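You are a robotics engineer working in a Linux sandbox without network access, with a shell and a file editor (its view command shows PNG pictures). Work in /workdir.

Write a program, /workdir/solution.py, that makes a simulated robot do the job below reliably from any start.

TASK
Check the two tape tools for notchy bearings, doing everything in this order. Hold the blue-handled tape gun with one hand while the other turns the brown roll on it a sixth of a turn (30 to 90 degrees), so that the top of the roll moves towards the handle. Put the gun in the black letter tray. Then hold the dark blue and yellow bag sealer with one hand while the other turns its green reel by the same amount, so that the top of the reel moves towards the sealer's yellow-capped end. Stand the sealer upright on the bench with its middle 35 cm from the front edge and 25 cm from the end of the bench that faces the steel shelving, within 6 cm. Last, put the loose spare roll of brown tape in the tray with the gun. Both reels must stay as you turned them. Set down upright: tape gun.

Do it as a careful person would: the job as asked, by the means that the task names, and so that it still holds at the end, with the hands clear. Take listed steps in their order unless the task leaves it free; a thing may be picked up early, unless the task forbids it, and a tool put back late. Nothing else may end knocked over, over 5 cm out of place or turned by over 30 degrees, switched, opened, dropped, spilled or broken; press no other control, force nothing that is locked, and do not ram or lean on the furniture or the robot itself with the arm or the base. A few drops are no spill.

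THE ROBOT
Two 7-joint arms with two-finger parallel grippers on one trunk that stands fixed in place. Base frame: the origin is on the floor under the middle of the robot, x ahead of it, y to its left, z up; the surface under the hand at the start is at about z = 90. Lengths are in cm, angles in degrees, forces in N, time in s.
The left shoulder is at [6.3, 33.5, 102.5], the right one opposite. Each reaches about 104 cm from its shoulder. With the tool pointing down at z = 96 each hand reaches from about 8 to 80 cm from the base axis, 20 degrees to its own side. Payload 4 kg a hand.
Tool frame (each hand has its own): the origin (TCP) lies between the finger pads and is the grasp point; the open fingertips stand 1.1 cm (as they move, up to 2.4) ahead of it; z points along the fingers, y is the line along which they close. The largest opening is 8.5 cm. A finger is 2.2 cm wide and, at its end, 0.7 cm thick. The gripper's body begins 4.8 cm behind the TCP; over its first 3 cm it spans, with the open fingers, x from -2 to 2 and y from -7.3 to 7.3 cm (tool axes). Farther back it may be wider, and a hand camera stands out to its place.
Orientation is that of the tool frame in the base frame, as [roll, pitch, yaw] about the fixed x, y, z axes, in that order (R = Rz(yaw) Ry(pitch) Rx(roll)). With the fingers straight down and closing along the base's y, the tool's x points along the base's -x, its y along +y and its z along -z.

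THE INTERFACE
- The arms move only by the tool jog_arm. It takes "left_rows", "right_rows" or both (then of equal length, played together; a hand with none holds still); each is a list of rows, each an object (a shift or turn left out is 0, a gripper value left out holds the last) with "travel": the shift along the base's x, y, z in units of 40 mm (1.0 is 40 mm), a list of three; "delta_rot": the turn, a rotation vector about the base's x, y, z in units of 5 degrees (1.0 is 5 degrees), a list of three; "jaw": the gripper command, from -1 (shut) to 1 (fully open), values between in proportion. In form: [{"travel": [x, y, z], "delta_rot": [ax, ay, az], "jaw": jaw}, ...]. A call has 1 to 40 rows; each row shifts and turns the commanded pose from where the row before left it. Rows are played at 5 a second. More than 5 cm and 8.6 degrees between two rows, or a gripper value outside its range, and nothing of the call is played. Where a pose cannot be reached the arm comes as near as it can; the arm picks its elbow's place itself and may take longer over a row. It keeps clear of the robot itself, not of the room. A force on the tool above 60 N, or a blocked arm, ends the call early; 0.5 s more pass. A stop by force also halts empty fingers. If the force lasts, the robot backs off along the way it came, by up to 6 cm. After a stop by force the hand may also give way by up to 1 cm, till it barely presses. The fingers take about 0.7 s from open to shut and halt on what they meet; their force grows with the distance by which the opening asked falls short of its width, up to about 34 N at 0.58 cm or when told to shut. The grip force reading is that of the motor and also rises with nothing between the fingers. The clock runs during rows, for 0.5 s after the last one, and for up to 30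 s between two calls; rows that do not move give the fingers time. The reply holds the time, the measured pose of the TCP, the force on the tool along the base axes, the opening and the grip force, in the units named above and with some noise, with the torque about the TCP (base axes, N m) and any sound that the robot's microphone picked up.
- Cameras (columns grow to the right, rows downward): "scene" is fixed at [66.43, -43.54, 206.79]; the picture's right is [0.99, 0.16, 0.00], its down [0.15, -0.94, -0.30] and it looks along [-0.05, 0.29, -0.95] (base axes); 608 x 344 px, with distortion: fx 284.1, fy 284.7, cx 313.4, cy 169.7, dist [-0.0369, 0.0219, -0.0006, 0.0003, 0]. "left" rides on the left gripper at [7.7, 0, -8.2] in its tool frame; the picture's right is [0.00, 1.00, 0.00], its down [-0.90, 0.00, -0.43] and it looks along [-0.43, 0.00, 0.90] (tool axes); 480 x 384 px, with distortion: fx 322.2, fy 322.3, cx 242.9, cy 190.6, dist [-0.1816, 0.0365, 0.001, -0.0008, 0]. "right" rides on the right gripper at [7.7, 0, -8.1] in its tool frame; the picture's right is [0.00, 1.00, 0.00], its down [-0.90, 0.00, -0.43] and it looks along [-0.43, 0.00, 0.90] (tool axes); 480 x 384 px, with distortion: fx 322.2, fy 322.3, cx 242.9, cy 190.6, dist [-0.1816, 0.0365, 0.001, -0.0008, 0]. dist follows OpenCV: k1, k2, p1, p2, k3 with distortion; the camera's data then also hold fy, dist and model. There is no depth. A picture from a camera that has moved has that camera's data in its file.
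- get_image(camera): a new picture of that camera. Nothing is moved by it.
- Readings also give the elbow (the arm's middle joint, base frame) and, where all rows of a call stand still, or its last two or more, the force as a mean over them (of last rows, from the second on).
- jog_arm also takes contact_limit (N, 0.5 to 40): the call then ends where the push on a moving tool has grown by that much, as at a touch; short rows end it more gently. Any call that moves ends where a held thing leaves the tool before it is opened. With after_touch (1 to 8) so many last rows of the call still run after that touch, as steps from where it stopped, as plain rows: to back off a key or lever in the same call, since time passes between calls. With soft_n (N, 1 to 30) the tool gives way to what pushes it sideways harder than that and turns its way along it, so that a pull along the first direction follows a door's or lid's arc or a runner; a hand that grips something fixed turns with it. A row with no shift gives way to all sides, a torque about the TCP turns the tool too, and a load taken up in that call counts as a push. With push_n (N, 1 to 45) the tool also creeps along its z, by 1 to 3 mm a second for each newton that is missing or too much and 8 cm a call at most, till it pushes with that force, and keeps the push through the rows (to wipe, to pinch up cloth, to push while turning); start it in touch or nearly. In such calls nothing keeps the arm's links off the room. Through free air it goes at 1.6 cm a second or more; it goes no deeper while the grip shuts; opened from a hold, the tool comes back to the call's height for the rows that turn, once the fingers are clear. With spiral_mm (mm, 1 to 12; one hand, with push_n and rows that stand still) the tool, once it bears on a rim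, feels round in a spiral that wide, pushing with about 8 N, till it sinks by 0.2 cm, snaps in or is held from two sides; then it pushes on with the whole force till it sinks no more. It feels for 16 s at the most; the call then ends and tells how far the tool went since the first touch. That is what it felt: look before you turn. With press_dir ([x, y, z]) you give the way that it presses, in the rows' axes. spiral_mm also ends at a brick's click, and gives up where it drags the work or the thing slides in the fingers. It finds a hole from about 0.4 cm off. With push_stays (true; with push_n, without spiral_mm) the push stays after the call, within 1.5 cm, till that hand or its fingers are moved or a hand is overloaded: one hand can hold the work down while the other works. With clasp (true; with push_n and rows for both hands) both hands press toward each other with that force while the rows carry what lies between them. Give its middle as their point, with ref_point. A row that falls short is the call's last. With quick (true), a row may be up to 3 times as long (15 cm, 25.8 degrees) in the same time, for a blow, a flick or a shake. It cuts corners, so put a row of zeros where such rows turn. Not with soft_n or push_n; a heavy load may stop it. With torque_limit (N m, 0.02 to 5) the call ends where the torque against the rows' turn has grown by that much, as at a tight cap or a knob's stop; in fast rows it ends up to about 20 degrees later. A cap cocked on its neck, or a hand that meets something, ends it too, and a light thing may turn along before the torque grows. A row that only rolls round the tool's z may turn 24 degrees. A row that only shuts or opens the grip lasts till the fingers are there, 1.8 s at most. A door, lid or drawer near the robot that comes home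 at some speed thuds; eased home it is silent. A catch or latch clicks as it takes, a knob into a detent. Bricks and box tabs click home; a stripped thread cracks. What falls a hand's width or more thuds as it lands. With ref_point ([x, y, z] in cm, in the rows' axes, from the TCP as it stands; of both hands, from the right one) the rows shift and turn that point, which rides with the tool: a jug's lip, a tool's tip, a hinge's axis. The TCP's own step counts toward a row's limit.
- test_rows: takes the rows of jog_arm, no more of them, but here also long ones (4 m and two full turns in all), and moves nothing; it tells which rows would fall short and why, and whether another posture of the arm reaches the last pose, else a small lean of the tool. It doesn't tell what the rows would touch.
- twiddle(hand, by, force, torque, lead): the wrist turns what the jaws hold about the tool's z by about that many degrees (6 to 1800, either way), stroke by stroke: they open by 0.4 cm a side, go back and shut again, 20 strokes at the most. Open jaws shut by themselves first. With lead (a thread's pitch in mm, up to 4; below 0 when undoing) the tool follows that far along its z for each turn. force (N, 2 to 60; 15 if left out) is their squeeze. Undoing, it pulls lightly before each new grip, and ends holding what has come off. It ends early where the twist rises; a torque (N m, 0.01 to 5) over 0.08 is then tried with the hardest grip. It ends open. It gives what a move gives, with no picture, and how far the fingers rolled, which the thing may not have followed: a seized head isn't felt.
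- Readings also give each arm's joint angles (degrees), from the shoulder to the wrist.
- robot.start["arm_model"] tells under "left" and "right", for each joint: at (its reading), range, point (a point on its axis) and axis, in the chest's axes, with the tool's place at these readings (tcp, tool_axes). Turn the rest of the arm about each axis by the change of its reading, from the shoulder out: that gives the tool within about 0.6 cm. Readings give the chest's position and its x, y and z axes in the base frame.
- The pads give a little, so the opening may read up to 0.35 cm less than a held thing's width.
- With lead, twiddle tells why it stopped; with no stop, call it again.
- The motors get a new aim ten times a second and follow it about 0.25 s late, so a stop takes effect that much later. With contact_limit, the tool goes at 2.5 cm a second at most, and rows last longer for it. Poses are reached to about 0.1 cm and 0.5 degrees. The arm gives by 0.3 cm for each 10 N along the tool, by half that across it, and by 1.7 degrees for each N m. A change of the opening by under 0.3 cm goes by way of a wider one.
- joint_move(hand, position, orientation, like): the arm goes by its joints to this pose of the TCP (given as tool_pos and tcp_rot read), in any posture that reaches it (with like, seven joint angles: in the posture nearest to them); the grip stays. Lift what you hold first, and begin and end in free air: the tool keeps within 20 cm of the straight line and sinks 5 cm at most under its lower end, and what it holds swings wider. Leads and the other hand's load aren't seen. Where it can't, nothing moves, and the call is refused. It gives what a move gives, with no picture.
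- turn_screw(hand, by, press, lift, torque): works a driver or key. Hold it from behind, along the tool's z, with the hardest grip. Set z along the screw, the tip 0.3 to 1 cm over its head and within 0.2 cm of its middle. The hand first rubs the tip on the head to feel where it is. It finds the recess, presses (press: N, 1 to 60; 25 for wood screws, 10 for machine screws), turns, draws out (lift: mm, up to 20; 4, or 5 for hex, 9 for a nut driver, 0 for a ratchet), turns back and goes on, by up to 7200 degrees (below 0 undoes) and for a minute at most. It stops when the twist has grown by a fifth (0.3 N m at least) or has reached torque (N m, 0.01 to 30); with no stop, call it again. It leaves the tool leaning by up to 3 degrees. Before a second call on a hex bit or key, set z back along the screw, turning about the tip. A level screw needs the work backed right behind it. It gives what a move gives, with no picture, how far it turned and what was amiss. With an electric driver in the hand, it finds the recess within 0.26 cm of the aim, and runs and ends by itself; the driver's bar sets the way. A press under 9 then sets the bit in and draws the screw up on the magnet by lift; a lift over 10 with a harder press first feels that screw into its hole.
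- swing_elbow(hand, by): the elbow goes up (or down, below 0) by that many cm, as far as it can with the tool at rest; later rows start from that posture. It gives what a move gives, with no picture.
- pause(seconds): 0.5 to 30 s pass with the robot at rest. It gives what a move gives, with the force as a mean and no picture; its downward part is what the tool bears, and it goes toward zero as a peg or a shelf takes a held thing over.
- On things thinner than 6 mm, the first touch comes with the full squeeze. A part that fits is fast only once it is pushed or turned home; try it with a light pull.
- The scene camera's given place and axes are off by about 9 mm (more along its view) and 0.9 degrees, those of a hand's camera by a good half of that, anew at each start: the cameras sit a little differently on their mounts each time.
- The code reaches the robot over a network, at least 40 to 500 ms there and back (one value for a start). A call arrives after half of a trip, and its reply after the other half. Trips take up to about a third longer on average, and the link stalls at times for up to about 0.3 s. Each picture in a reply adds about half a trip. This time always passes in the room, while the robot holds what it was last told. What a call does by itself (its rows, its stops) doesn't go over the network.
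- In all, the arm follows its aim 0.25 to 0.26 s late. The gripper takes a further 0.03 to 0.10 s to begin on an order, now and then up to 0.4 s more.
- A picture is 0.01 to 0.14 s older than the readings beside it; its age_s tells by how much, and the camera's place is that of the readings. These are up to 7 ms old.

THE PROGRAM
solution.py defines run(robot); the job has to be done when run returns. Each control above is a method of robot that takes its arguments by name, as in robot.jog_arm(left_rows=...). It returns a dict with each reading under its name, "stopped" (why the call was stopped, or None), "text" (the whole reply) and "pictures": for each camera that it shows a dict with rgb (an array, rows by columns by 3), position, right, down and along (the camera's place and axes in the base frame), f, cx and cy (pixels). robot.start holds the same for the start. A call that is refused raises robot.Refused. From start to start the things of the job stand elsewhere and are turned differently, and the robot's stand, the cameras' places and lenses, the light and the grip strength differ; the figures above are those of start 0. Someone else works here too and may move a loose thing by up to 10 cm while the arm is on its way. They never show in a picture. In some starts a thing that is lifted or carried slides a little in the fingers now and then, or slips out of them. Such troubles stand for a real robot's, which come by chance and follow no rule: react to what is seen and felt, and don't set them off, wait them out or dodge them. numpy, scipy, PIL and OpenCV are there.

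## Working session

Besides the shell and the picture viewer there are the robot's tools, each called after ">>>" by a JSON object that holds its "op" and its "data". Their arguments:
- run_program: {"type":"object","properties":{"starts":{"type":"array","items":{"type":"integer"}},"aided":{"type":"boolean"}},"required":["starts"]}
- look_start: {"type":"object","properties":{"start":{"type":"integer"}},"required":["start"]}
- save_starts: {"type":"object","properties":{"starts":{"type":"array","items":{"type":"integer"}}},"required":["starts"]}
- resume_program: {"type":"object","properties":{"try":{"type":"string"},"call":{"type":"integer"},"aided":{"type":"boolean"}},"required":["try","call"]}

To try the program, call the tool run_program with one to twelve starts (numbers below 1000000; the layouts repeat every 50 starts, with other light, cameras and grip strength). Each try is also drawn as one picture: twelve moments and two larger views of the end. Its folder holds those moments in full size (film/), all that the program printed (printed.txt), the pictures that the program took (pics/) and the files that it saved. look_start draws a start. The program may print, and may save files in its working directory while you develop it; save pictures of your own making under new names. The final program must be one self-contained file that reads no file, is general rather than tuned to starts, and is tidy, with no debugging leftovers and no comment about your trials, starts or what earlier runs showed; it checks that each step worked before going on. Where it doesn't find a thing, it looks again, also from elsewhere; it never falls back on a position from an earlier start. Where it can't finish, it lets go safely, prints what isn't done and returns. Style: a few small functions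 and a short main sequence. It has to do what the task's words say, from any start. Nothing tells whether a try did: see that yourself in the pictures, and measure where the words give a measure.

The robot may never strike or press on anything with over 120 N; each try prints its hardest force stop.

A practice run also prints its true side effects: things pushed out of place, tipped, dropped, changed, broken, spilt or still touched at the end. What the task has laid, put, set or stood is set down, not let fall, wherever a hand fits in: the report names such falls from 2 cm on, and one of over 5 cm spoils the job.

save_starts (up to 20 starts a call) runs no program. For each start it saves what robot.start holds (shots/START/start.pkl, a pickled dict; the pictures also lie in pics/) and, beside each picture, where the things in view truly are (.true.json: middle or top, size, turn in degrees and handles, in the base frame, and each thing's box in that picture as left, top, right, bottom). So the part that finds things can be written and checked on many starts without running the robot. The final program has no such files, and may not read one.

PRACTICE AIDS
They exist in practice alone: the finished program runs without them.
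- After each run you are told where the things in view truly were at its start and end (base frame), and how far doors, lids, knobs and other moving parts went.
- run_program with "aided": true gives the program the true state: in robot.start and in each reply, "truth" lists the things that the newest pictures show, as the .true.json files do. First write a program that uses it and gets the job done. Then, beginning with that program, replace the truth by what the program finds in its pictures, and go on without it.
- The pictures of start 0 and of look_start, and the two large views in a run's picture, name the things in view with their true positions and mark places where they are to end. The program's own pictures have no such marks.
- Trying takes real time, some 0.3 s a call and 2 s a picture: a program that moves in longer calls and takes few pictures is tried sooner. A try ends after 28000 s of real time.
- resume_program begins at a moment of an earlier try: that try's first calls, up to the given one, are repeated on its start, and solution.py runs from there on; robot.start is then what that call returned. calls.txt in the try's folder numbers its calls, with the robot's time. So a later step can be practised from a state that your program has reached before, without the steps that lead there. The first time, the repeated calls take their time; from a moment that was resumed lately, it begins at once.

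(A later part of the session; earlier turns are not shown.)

View /workdir/dev/m0.png

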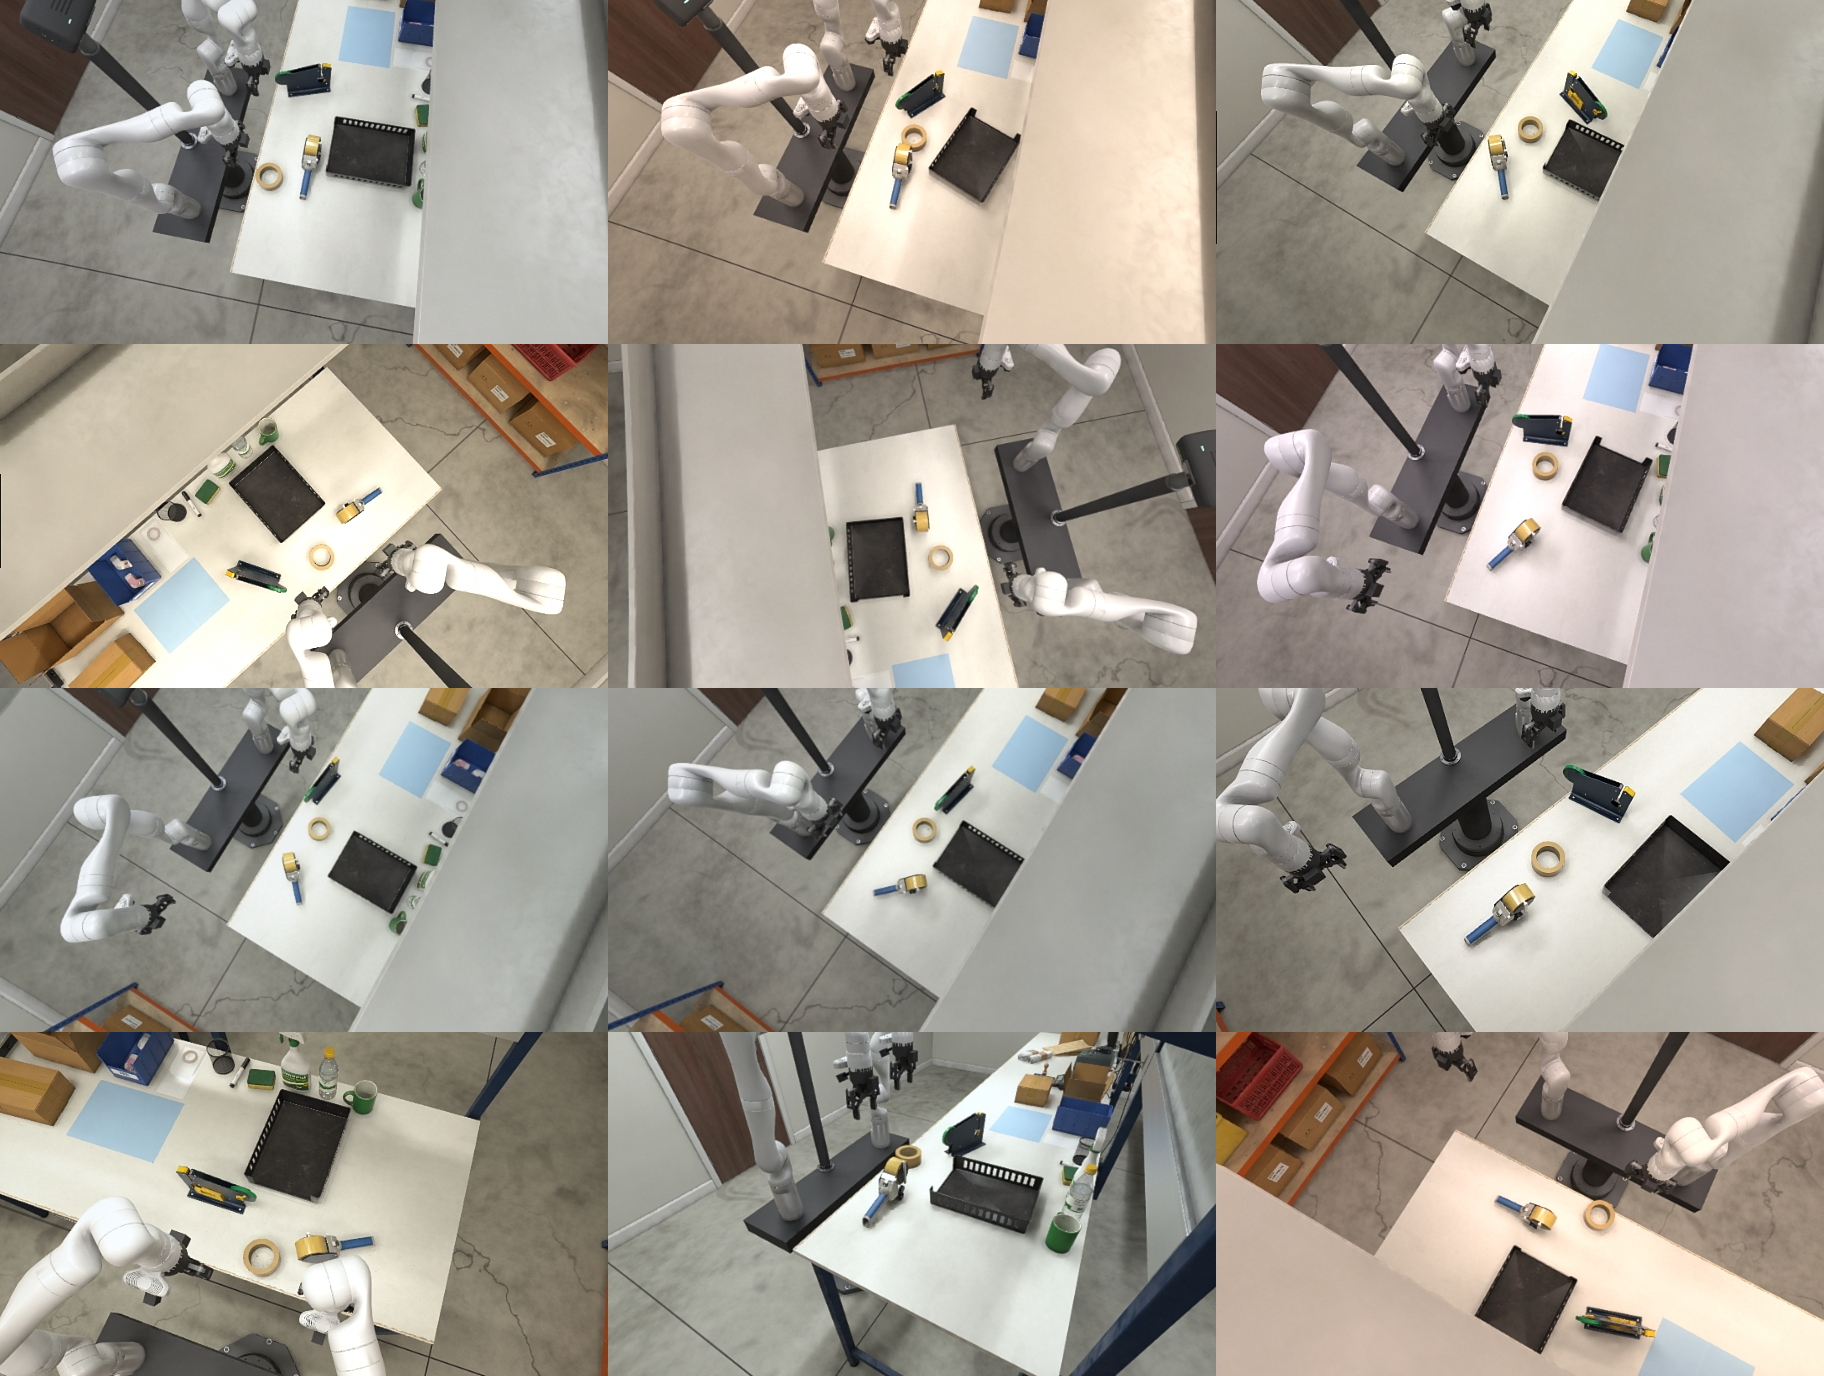

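View /workdir/dev/m12.png

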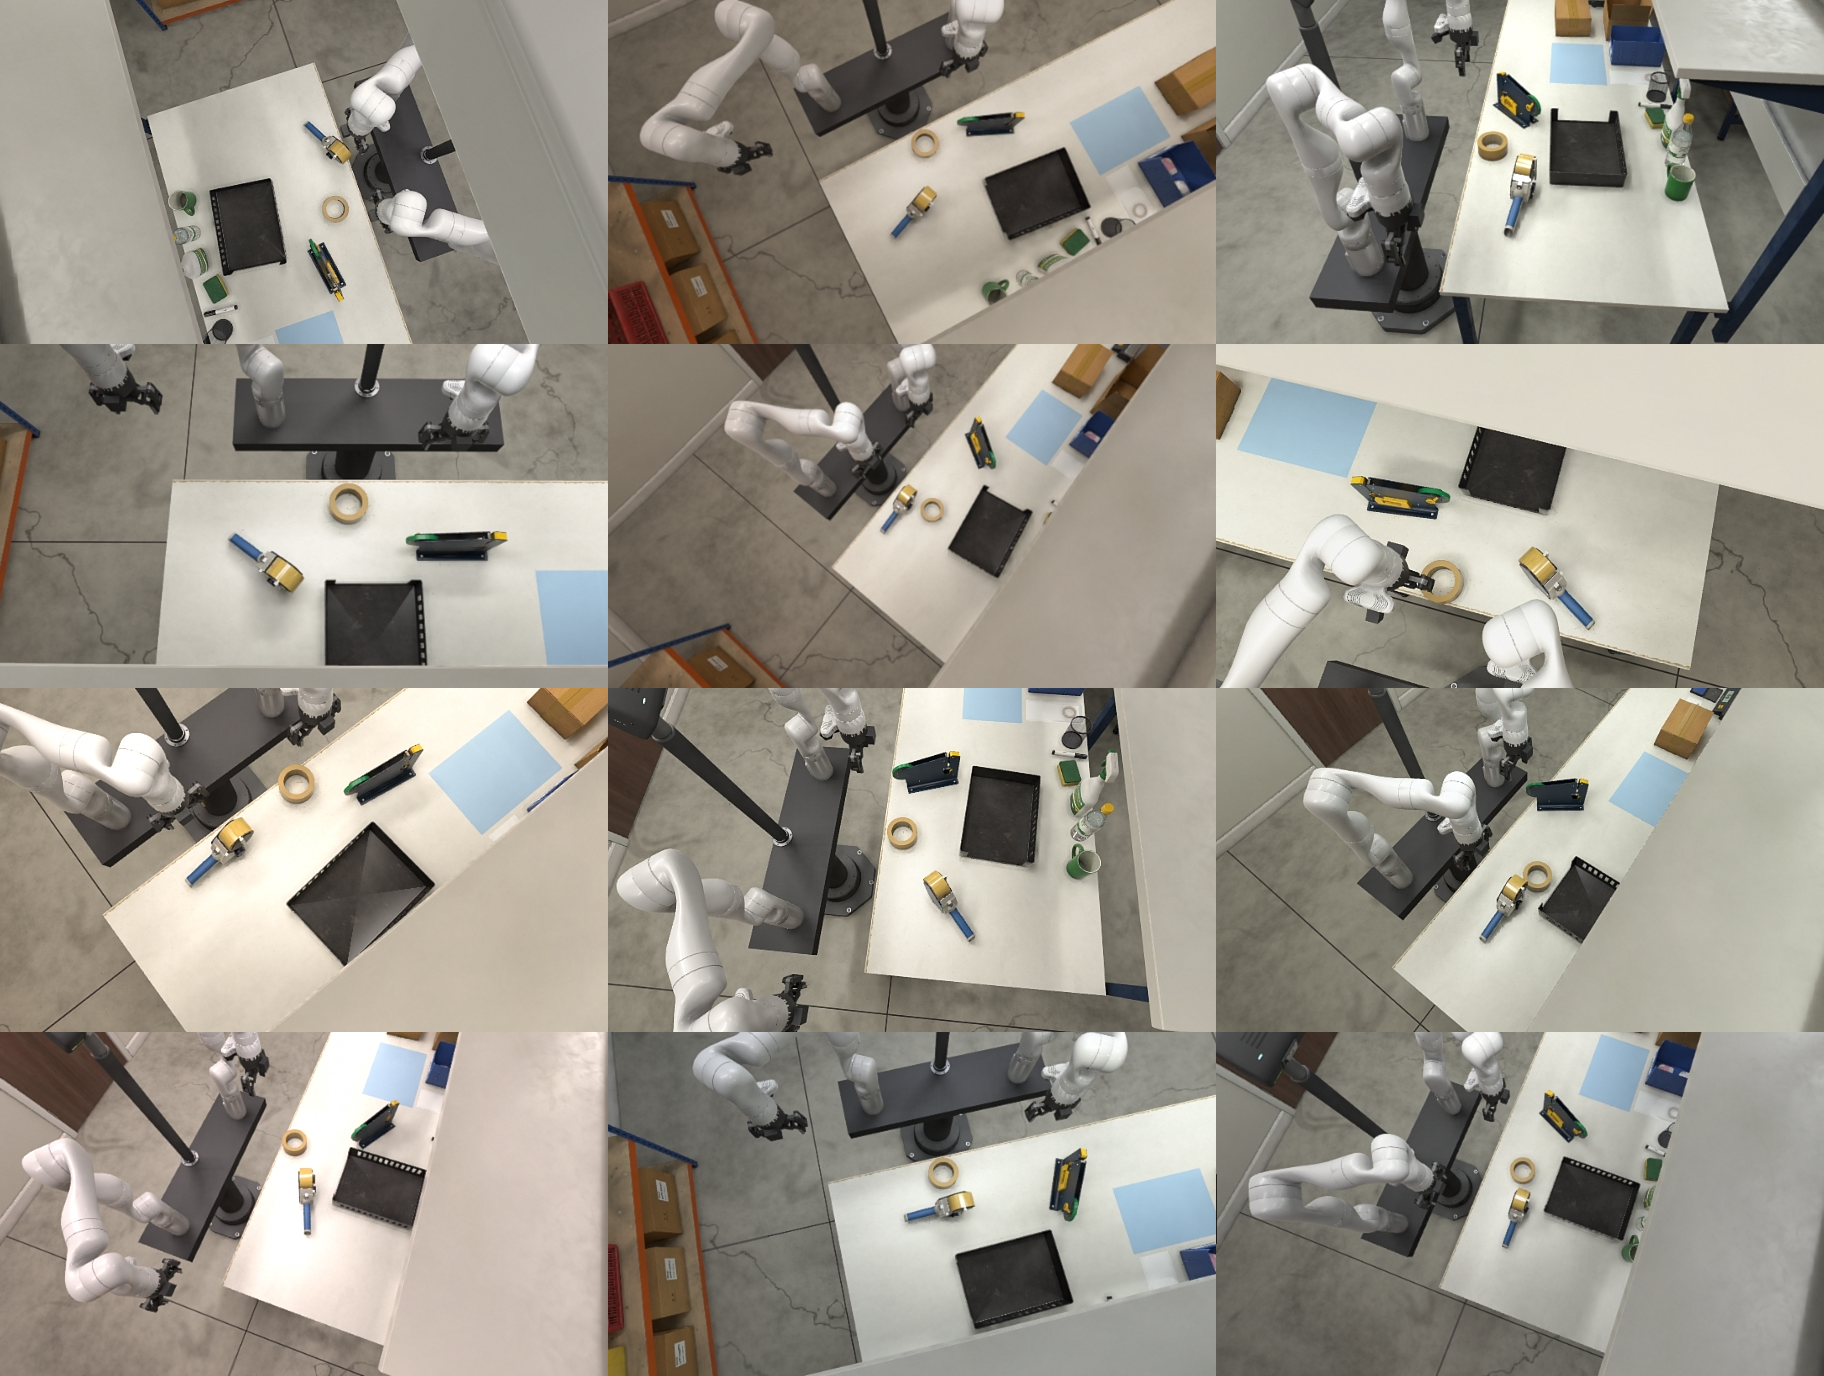

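View /workdir/dev/m24.png

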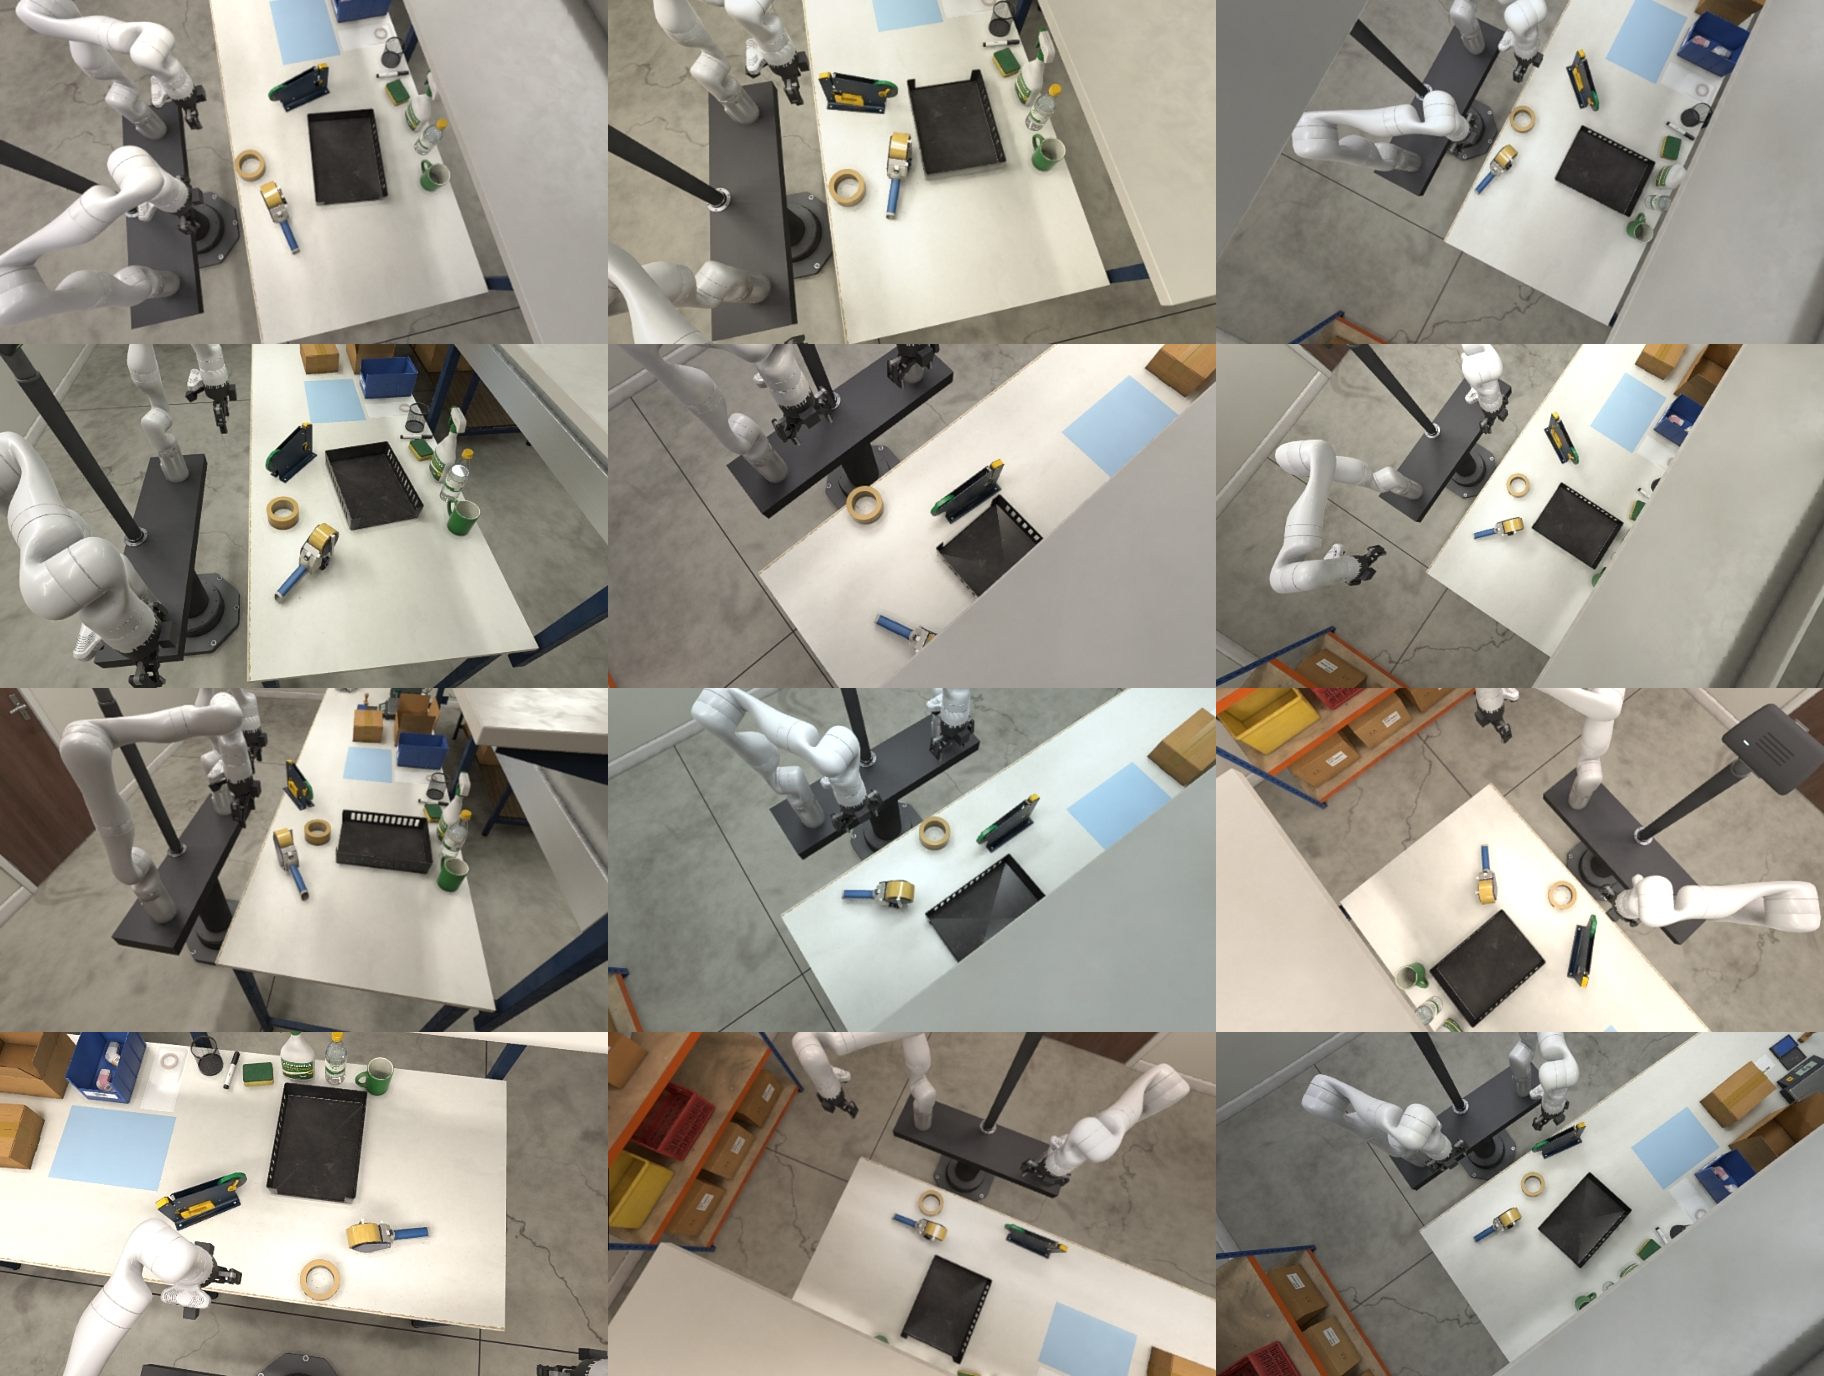

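View /workdir/dev/m36.png

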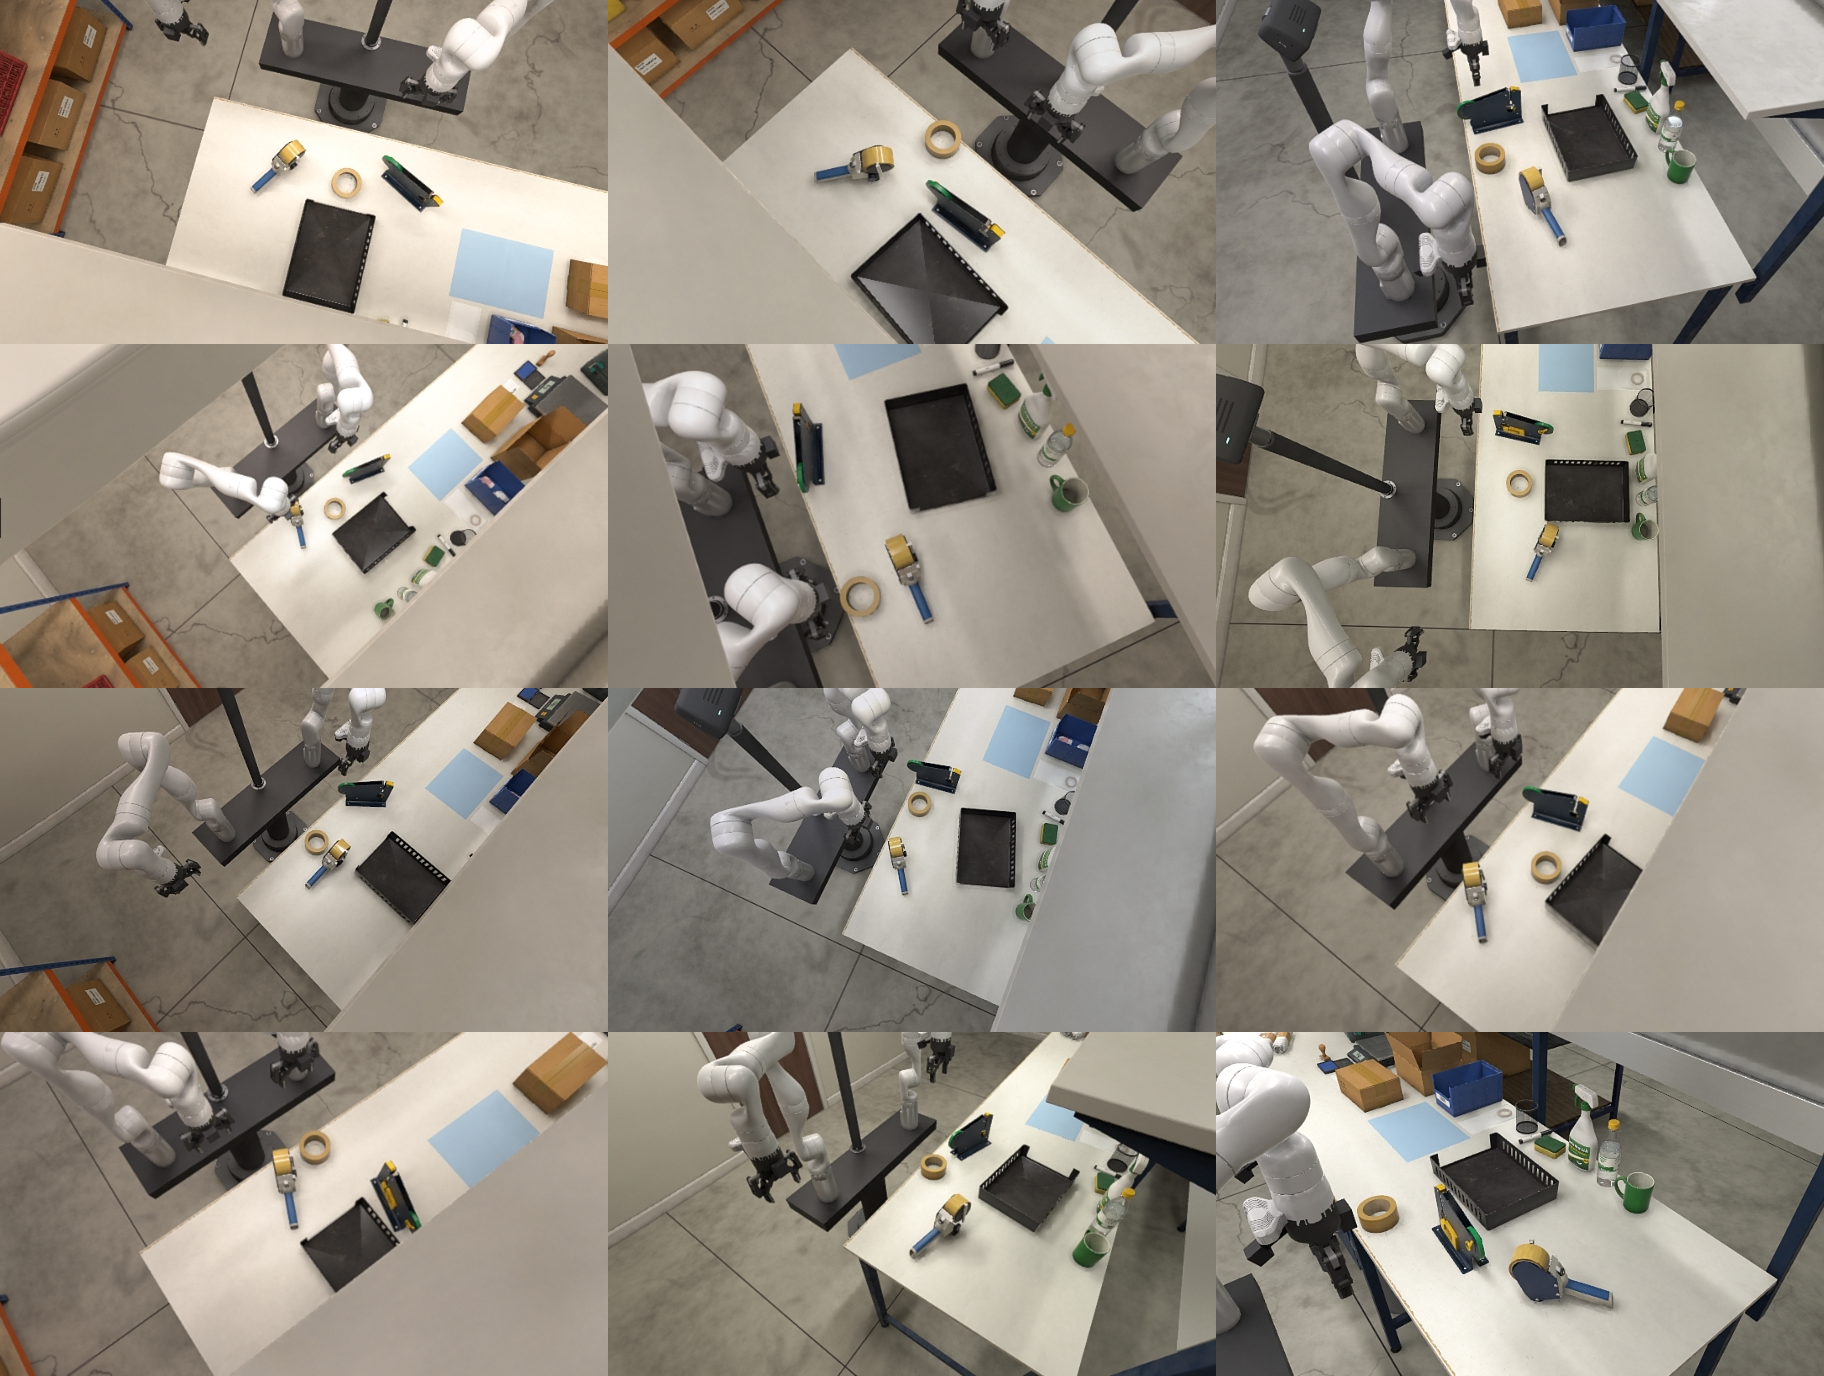

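```bash
cd /workdir; python3 - <<'E'
import pickle,json
for s in range(50):
    d=pickle.load(open(f'shots/{s}/start.pkl','rb'))
    p=d['pictures']
    print(s,d['left_tool_pos'],d['left_tcp_rot'],d['right_tool_pos'],d['right_tcp_rot'],d['chest position'],[round(x) for x in d['left_joint angles']],[round(x) for x in d['right_joint angles']],p['scene']['f'],p['left']['f'],p['scene']['rgb'].shape[:2],p['left']['rgb'].shape[:2])
for s in [1,5]:
  for t in json.load(open(f'shots/{s}/pics/000_scene.true.json'))['things']: print(t)
E
```

```text
0 [35.36, 12.84, 115.61] [-180.0, 0.0, 180.0] [34.88, -14.14, 115.61] [180.0, 0.0, 180.0] [0.0, 0.01, 102.49] [30, 6, -5, 80, 0, 94, 145] [12, 5, -23, 81, 2, 94, 145] 284.1 322.2 (344, 608) (384, 480)
1 [40.92, 20.94, 115.58] [-180.0, 0.0, 180.0] [34.61, -14.75, 121.44] [-180.0, 0.0, 180.0] [0.0, 0.0, 102.47] [-5, 10, -30, 77, 5, 94, 156] [32, 5, -1, 70, 0, 105, 148] 285.4 322.2 (344, 608) (384, 480)
2 [33.93, 16.25, 121.22] [180.0, 0.0, -180.0] [40.88, -21.0, 115.62] [-180.0, 0.0, 180.0] [-0.01, 0.01, 102.48] [31, 3, 0, 73, 0, 104, 149] [-22, 13, -53, 77, 10, 95, 150] 277.7 322.2 (344, 608) (384, 480)
3 [42.25, 18.16, 115.61] [180.0, 0.0, -180.0] [35.78, -11.61, 120.12] [-180.0, 0.0, -180.0] [-0.01, -0.01, 102.47] [-7, 14, -40, 73, 9, 96, 149] [32, 8, -4, 69, 1, 103, 144] 274.7 322.2 (344, 608) (384, 480)
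4 [40.94, 20.93, 115.61] [-180.0, 0.0, 180.0] [32.17, -56.11, 115.64] [180.0, 0.0, -180.0] [0.02, -0.01, 102.48] [-12, 11, -39, 77, 7, 95, 154] [-34, 5, 8, 81, -1, 94, -138] 268.3 322.2 (344, 608) (384, 480)
5 [34.94, 13.92, 115.6] [180.0, 0.0, -180.0] [28.97, -59.43, 118.87] [180.0, 0.0, 180.0] [0.01, 0.01, 102.47] [14, 6, -22, 81, 2, 94, 144] [-13, 6, 42, 76, -4, 100, -126] 289.6 322.2 (344, 608) (384, 480)
6 [42.1, 18.49, 115.6] [180.0, 0.0, -180.0] [29.7, -58.77, 119.89] [180.0, 0.0, -180.0] [-0.0, -0.01, 102.49] [-2, 13, -32, 74, 7, 95, 152] [-20, 6, 32, 73, -3, 102, -129] 250.5 322.2 (344, 608) (384, 480)
7 [35.21, 13.18, 119.62] [179.9, 0.1, 180.0] [37.81, -26.16, 120.01] [-180.0, 0.0, 180.0] [0.0, -0.01, 102.47] [29, 6, -6, 72, 1, 102, 145] [115, -13, 86, 77, 13, 103, 153] 263.1 322.2 (344, 608) (384, 480)
8 [35.13, 13.42, 115.62] [-180.0, 0.0, -180.0] [30.84, -57.56, 115.61] [-180.0, 0.0, 180.0] [-0.0, -0.01, 102.49] [12, 6, -24, 80, 3, 94, 144] [-46, 5, -1, 81, 0, 94, -135] 377.9 322.2 (344, 608) (384, 480)
9 [36.16, 10.33, 119.78] [180.0, 0.0, 180.0] [39.89, -22.92, 115.64] [179.9, 0.1, 180.0] [0.01, 0.01, 102.49] [36, 10, 0, 68, 0, 102, 143] [-38, 16, -74, 79, 16, 96, 147] 372.9 322.2 (344, 608) (384, 480)
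10 [36.2, 10.24, 120.32] [-180.0, 0.0, -180.0] [35.25, -13.06, 117.87] [-180.0, 0.0, 180.0] [0.0, -0.0, 102.48] [30, 10, -10, 66, 2, 104, 142] [34, 6, 0, 76, 0, 98, 146] 303.2 322.2 (344, 608) (384, 480)
11 [35.67, 11.97, 115.61] [-180.0, 0.0, -180.0] [31.16, -57.34, 118.42] [-179.9, 0.0, -179.8] [0.01, -0.0, 102.48] [32, 7, -3, 79, 0, 94, 144] [-32, 5, 14, 76, -1, 99, -134] 328.3 322.2 (344, 608) (384, 480)
12 [35.23, 13.18, 115.61] [-180.0, 0.0, -180.0] [35.12, -13.44, 118.42] [180.0, 0.0, 180.0] [0.01, -0.02, 102.47] [21, 6, -14, 80, 2, 94, 144] [34, 6, 0, 75, 0, 99, 146] 294.6 322.2 (344, 608) (384, 480)
13 [34.92, 13.95, 119.01] [-180.0, 0.0, 180.0] [32.02, -56.41, 120.04] [-180.0, 0.0, 180.0] [-0.0, 0.01, 102.48] [32, 5, -1, 75, 0, 100, 147] [-12, 6, 35, 73, -3, 102, -134] 298.2 322.2 (344, 608) (384, 480)
14 [33.12, 17.85, 118.57] [180.0, 0.0, -180.0] [32.85, -55.44, 119.2] [-180.0, 0.0, 180.0] [0.01, 0.0, 102.49] [27, 0, -2, 81, 0, 99, 151] [-31, 5, 11, 74, -1, 101, -139] 442.4 322.2 (344, 608) (384, 480)
15 [35.46, 12.53, 115.58] [-180.0, 0.0, -180.0] [27.77, -60.41, 118.6] [-180.0, 0.0, -180.0] [0.01, -0.0, 102.47] [24, 7, -12, 79, 1, 94, 144] [-42, 5, 11, 75, -1, 100, -127] 436.6 322.2 (344, 608) (384, 480)
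16 [35.27, 13.07, 115.61] [-180.0, 0.0, -180.0] [34.12, -15.81, 118.12] [180.0, 0.0, 180.0] [-0.02, 0.01, 102.5] [24, 6, -11, 80, 1, 94, 145] [31, 2, 0, 79, 0, 98, 149] 258.3 322.2 (344, 608) (384, 480)
17 [41.66, 19.54, 115.6] [-180.0, 0.1, -179.9] [36.75, -8.08, 115.6] [180.0, 0.0, -180.0] [-0.0, 0.01, 102.47] [-6, 12, -34, 75, 6, 95, 153] [36, 12, -4, 73, 1, 95, 140] 454.3 322.2 (344, 608) (384, 480)
18 [38.21, 25.56, 115.64] [180.0, 0.0, -180.0] [35.65, -11.98, 115.59] [-180.0, 0.0, 180.0] [-0.0, -0.0, 102.47] [-28, 5, -44, 83, 3, 94, 164] [29, 7, -7, 79, 1, 94, 144] 431.2 322.2 (344, 608) (384, 480)
19 [35.59, 12.05, 118.43] [179.9, 0.1, 179.9] [30.61, -57.91, 118.98] [180.0, 0.0, -180.0] [0.01, 0.0, 102.48] [39, 7, 5, 74, 0, 99, 146] [-27, 5, 22, 75, -2, 100, -132] 327.3 322.2 (344, 608) (384, 480)
20 [34.87, 14.12, 120.14] [-180.0, 0.0, -180.0] [42.47, -17.65, 115.62] [180.0, 0.0, 180.0] [0.02, 0.0, 102.48] [32, 5, -1, 72, 0, 102, 147] [1, 13, -30, 73, 7, 96, 151] 326.3 322.2 (344, 608) (384, 480)
21 [33.28, 17.53, 122.93] [180.0, 0.0, -180.0] [33.89, -54.1, 115.61] [-180.0, 0.0, 180.0] [0.0, -0.01, 102.48] [25, 2, -5, 71, 0, 107, 150] [-27, 5, 12, 82, -1, 94, -142] 293.6 322.2 (344, 608) (384, 480)
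22 [41.79, 19.15, 115.63] [-179.9, 0.0, -180.0] [31.41, -57.07, 119.46] [-180.0, 0.0, -180.0] [-0.02, -0.02, 102.5] [-2, 12, -30, 75, 6, 95, 153] [-27, 5, 19, 74, -2, 101, -134] 328.8 322.2 (344, 608) (384, 480)
23 [40.88, 21.05, 115.65] [-179.9, 0.1, 180.0] [34.67, -14.57, 120.09] [-180.0, 0.0, -180.0] [-0.01, 0.03, 102.46] [-22, 13, -54, 77, 10, 95, 150] [32, 5, 0, 73, 0, 102, 148] 273.9 322.2 (344, 608) (384, 480)
24 [35.43, 12.65, 115.6] [-180.0, 0.0, -180.0] [32.64, -18.72, 120.55] [-180.0, 0.0, 180.0] [0.01, -0.01, 102.49] [30, 6, -5, 80, 0, 94, 145] [30, -1, 2, 78, 0, 103, 152] 332.8 322.2 (344, 608) (384, 480)
25 [35.7, 11.8, 115.59] [-180.0, 0.0, 180.0] [31.2, -57.28, 115.6] [180.0, 0.0, -180.0] [0.0, -0.01, 102.48] [34, 7, -1, 79, 0, 94, 145] [-42, 5, 2, 81, 0, 94, -136] 373.9 322.2 (344, 608) (384, 480)
26 [42.17, 18.38, 115.61] [-180.0, 0.0, 180.0] [35.33, -12.97, 115.59] [-180.0, 0.0, -180.0] [0.0, -0.01, 102.48] [-4, 13, -35, 74, 8, 95, 151] [29, 6, -5, 80, 1, 94, 145] 286.6 322.2 (344, 608) (384, 480)
27 [35.48, 12.46, 115.6] [-180.0, 0.0, 180.0] [27.55, -60.15, 115.62] [180.0, 0.0, -180.0] [0.01, -0.01, 102.5] [24, 7, -12, 79, 1, 94, 144] [-67, 5, -17, 81, 2, 94, -130] 347.0 322.2 (344, 608) (384, 480)
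28 [35.88, 11.29, 120.62] [-180.0, 0.0, 180.0] [32.99, -18.05, 122.4] [180.0, 0.0, 180.0] [-0.0, -0.01, 102.48] [30, 9, -8, 67, 1, 104, 143] [29, 1, 0, 73, 0, 106, 151] 374.7 322.2 (344, 608) (384, 480)
29 [36.3, 9.9, 117.96] [-180.0, 0.0, -180.0] [30.14, -58.35, 118.54] [180.0, 0.0, 180.0] [-0.02, 0.0, 102.47] [30, 10, -10, 71, 2, 99, 141] [-29, 5, 20, 76, -2, 99, -131] 256.2 322.2 (344, 608) (384, 480)
30 [35.71, 11.81, 115.6] [180.0, 0.0, 180.0] [42.31, -18.02, 115.59] [-180.0, 0.0, -180.0] [0.01, -0.0, 102.49] [33, 7, -3, 79, 0, 94, 144] [0, 13, -30, 73, 6, 95, 151] 302.9 322.2 (344, 608) (384, 480)
31 [35.66, 12.0, 115.58] [-180.0, 0.0, -180.0] [39.78, -23.07, 115.58] [180.0, 0.0, 180.0] [-0.0, -0.0, 102.48] [36, 7, 0, 79, 0, 94, 145] [-31, 11, -59, 79, 10, 95, 153] 362.9 322.2 (344, 608) (384, 480)
32 [36.78, 7.89, 115.6] [180.0, 0.0, 180.0] [28.0, -60.25, 119.96] [-180.0, 0.0, -180.0] [0.0, 0.02, 102.48] [31, 12, -11, 73, 2, 95, 139] [-35, 6, 19, 73, -2, 102, -126] 300.4 322.2 (344, 608) (384, 480)
33 [41.54, 19.67, 115.64] [-179.9, 0.1, 180.0] [31.38, -56.99, 115.59] [180.0, 0.0, 180.0] [0.01, 0.02, 102.48] [-12, 13, -43, 75, 9, 95, 151] [-44, 5, 0, 81, 0, 94, -136] 431.4 322.2 (344, 608) (384, 480)
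34 [31.97, 19.88, 120.83] [180.0, 0.0, 180.0] [33.22, -54.98, 115.61] [180.0, 0.0, -180.0] [0.0, -0.01, 102.48] [70, -4, 40, 80, 3, 103, 150] [-34, 5, 6, 81, 0, 94, -140] 274.3 322.2 (344, 608) (384, 480)
35 [40.64, 21.57, 115.64] [180.0, 0.1, 180.0] [34.05, -16.03, 122.16] [-180.0, 0.0, 180.0] [-0.0, -0.0, 102.47] [-19, 11, -47, 78, 8, 95, 154] [30, 4, -1, 70, 0, 106, 149] 269.1 322.2 (344, 608) (384, 480)
36 [34.27, 15.53, 120.84] [180.0, 0.0, 180.0] [30.54, -57.94, 115.6] [180.0, 0.0, 180.0] [-0.02, -0.0, 102.5] [30, 4, -2, 73, 0, 104, 148] [-44, 5, 1, 81, 0, 94, -134] 328.5 322.2 (344, 608) (384, 480)
37 [37.06, 6.5, 115.6] [-180.0, 0.0, -180.0] [31.52, -20.56, 120.33] [-180.0, 0.0, 180.0] [0.0, 0.01, 102.49] [40, 13, -1, 71, 0, 96, 140] [34, -3, 7, 81, 0, 102, 154] 407.6 322.2 (344, 608) (384, 480)
38 [41.65, 19.51, 115.62] [-179.9, 0.1, -180.0] [30.04, -58.43, 119.06] [-179.9, 0.0, 180.0] [-0.0, -0.01, 102.48] [-12, 13, -43, 75, 9, 95, 150] [-34, 5, 15, 74, -1, 100, -132] 454.3 322.2 (344, 608) (384, 480)
39 [34.86, 14.17, 118.17] [-180.0, 0.0, 180.0] [39.95, -22.78, 115.61] [-180.0, 0.0, 180.0] [-0.01, -0.0, 102.48] [30, 5, -3, 77, 0, 99, 147] [-36, 15, -70, 79, 14, 96, 148] 241.9 322.2 (344, 608) (384, 480)
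40 [34.52, 14.87, 121.85] [180.0, 0.0, -180.0] [33.96, -16.19, 120.32] [-180.0, 0.0, 180.0] [0.0, 0.01, 102.47] [27, 5, -6, 70, 0, 106, 147] [30, 3, 0, 75, 0, 102, 149] 433.4 322.2 (344, 608) (384, 480)
41 [42.56, 17.41, 115.58] [180.0, 0.0, 180.0] [29.17, -58.84, 115.6] [180.0, 0.0, -180.0] [-0.0, 0.02, 102.48] [3, 13, -27, 73, 6, 96, 151] [-55, 5, -7, 81, 1, 94, -132] 288.9 322.2 (344, 608) (384, 480)
42 [41.59, 19.66, 115.61] [180.0, 0.0, 180.0] [32.39, -56.01, 115.59] [-180.0, 0.0, -180.0] [-0.01, -0.02, 102.49] [-14, 13, -46, 75, 10, 95, 150] [-35, 5, 8, 81, -1, 94, -138] 255.3 322.2 (344, 608) (384, 480)
43 [33.18, 17.75, 118.02] [-180.0, 0.0, 180.0] [36.67, -8.37, 120.33] [180.0, 0.0, 180.0] [-0.01, -0.0, 102.49] [27, 0, -2, 82, 0, 98, 151] [37, 12, -2, 64, 0, 104, 141] 269.7 322.2 (344, 608) (384, 480)
44 [36.52, 9.07, 115.59] [-180.0, 0.0, -180.0] [32.48, -18.96, 122.52] [180.0, 0.0, 180.0] [-0.0, -0.0, 102.5] [35, 10, -4, 75, 1, 95, 141] [39, -1, 11, 74, 0, 106, 152] 339.5 322.2 (344, 608) (384, 480)
45 [34.45, 15.12, 119.65] [180.0, 0.0, -180.0] [34.96, -13.93, 115.62] [-180.0, 0.0, 180.0] [0.01, -0.0, 102.5] [29, 4, -3, 75, 0, 101, 148] [13, 6, -23, 81, 2, 94, 144] 351.3 322.2 (344, 608) (384, 480)
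46 [35.22, 13.22, 120.63] [-180.0, 0.0, 180.0] [28.38, -59.31, 115.6] [-180.0, 0.0, 180.0] [-0.01, -0.0, 102.48] [33, 6, -1, 70, 0, 103, 146] [-24, 4, 29, 83, -2, 94, -128] 289.4 322.2 (344, 608) (384, 480)
47 [34.87, 14.07, 115.58] [180.0, 0.0, -180.0] [32.81, -18.35, 121.94] [180.0, 0.0, -180.0] [0.0, -0.0, 102.47] [11, 6, -25, 81, 2, 94, 144] [27, 0, -1, 74, 0, 105, 152] 454.3 322.2 (344, 608) (384, 480)
48 [41.95, 18.83, 115.6] [180.0, 0.0, 180.0] [33.53, -54.6, 118.89] [-180.0, 0.0, 180.0] [0.0, -0.02, 102.48] [0, 12, -28, 74, 6, 95, 153] [-7, 6, 36, 75, -3, 100, -138] 298.9 322.2 (344, 608) (384, 480)
49 [32.79, 18.44, 120.53] [179.9, 0.0, -180.0] [32.44, -55.93, 115.59] [-180.0, 0.0, -180.0] [0.01, 0.02, 102.48] [34, 0, 5, 78, 0, 103, 152] [-39, 5, 2, 81, 0, 94, -139] 391.2 322.2 (344, 608) (384, 480)
{'name': 'tape gun', 'centre': [53.8, -16.0, 97.5], 'size': [6.5, 23.4, 15.1], 'yaw': 4.0, 'tilt': 0, 'foot_top_z': [90.0, 105.1], 'box': [281, 146, 305, 209]}
{'name': 'tape gun reel', 'centre': [52.9, -7.8, 100.2], 'moves': 'turns', 'axis': [1.0, 0.07, 0.0], 'pivot': [52.9, -7.8, 100.2], 'now': 0.0, 'shut_open': [0.0, 360.0], 'box': [286, 143, 304, 167]}
{'name': 'card tray', 'top': [80.6, 3.6, 90.4], 'size': [24.0, 33.0], 'yaw': 163.0}
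{'name': 'bag neck sealer', 'centre': [51.1, 23.1, 97.7], 'size': [7.7, 22.8, 15.4], 'yaw': 143.0, 'tilt': 0, 'foot_top_z': [90.0, 105.3], 'box': [291, 70, 338, 118]}
{'name': 'sealer tape reel', 'centre': [45.6, 15.9, 99.5], 'moves': 'turns', 'axis': [-0.8, 0.6, 0.0], 'pivot': [45.6, 15.9, 99.5], 'now': -0.0, 'shut_open': [0.0, 360.0], 'box': [287, 93, 303, 110]}
{'name': 'packing bench end', 'top': [78.5, -33.5, 90.0], 'size': [41.0, 24.0], 'yaw': -90.0}
{'name': 'parcel tape roll', 'centre': [53.5, 3.9, 92.4], 'size': [10.8, 10.8, 4.8], 'yaw': 105.0, 'tilt': 0, 'foot_top_z': [90.0, 94.8], 'box': [293, 124, 318, 152]}
{'name': 'returns card tray', 'centre': [80.6, 3.6, 93.2], 'size': [25.5, 34.5, 6.5], 'yaw': 163.0, 'tilt': 0, 'foot_top_z': [90.0, 96.5], 'box': [320, 107, 413, 205]}
{'name': 'tape gun roller', 'centre': [53.5, -10.1, 91.7], 'moves': 'turns', 'axis': [1.0, 0.07, 0.0], 'pivot': [53.1, -10.2, 91.7], 'now': -0.0, 'shut_open': [0.0, 360.0]}
{'name': 'tape gun', 'centre': [58.7, -33.8, 97.5], 'size': [6.5, 23.4, 15.1], 'yaw': -32.0, 'tilt': 0, 'foot_top_z': [90.0, 105.1], 'box': [270, 176, 319, 227]}
{'name': 'tape gun reel', 'centre': [62.8, -26.6, 100.2], 'moves': 'turns', 'axis': [0.85, -0.52, 0.0], 'pivot': [62.8, -26.6, 100.2], 'now': 0.0, 'shut_open': [0.0, 360.0], 'box': [298, 174, 325, 199]}
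{'name': 'card tray', 'top': [86.8, 3.0, 90.4], 'size': [24.0, 33.0], 'yaw': 171.0}
{'name': 'bag neck sealer', 'centre': [54.9, 18.5, 97.7], 'size': [7.7, 22.8, 15.4], 'yaw': 100.0, 'tilt': 0, 'foot_top_z': [90.0, 105.3], 'box': [300, 70, 356, 103]}
{'name': 'sealer tape reel', 'centre': [45.9, 16.9, 99.5], 'moves': 'turns', 'axis': [-0.17, 0.98, 0.0], 'pivot': [45.9, 16.9, 99.5], 'now': -0.0, 'shut_open': [0.0, 360.0], 'box': [296, 70, 314, 84]}
{'name': 'packing bench end', 'top': [83.5, -38.5, 90.0], 'size': [41.0, 24.0], 'yaw': -90.0}
{'name': 'parcel tape roll', 'centre': [60.4, 3.6, 92.4], 'size': [10.8, 10.8, 4.8], 'yaw': 180.0, 'tilt': 0, 'foot_top_z': [90.0, 94.8], 'box': [316, 108, 342, 137]}
{'name': 'returns card tray', 'centre': [86.8, 3.0, 93.2], 'size': [25.5, 34.5, 6.5], 'yaw': 171.0, 'tilt': 0, 'foot_top_z': [90.0, 96.5], 'box': [345, 91, 436, 192]}
{'name': 'sealer tape arm', 'centre': [59.9, 19.4, 97.2], 'moves': 'turns', 'axis': [-0.17, 0.98, 0.0], 'pivot': [57.0, 18.9, 97.6], 'now': -0.0, 'shut_open': [0.0, 20.0]}
```

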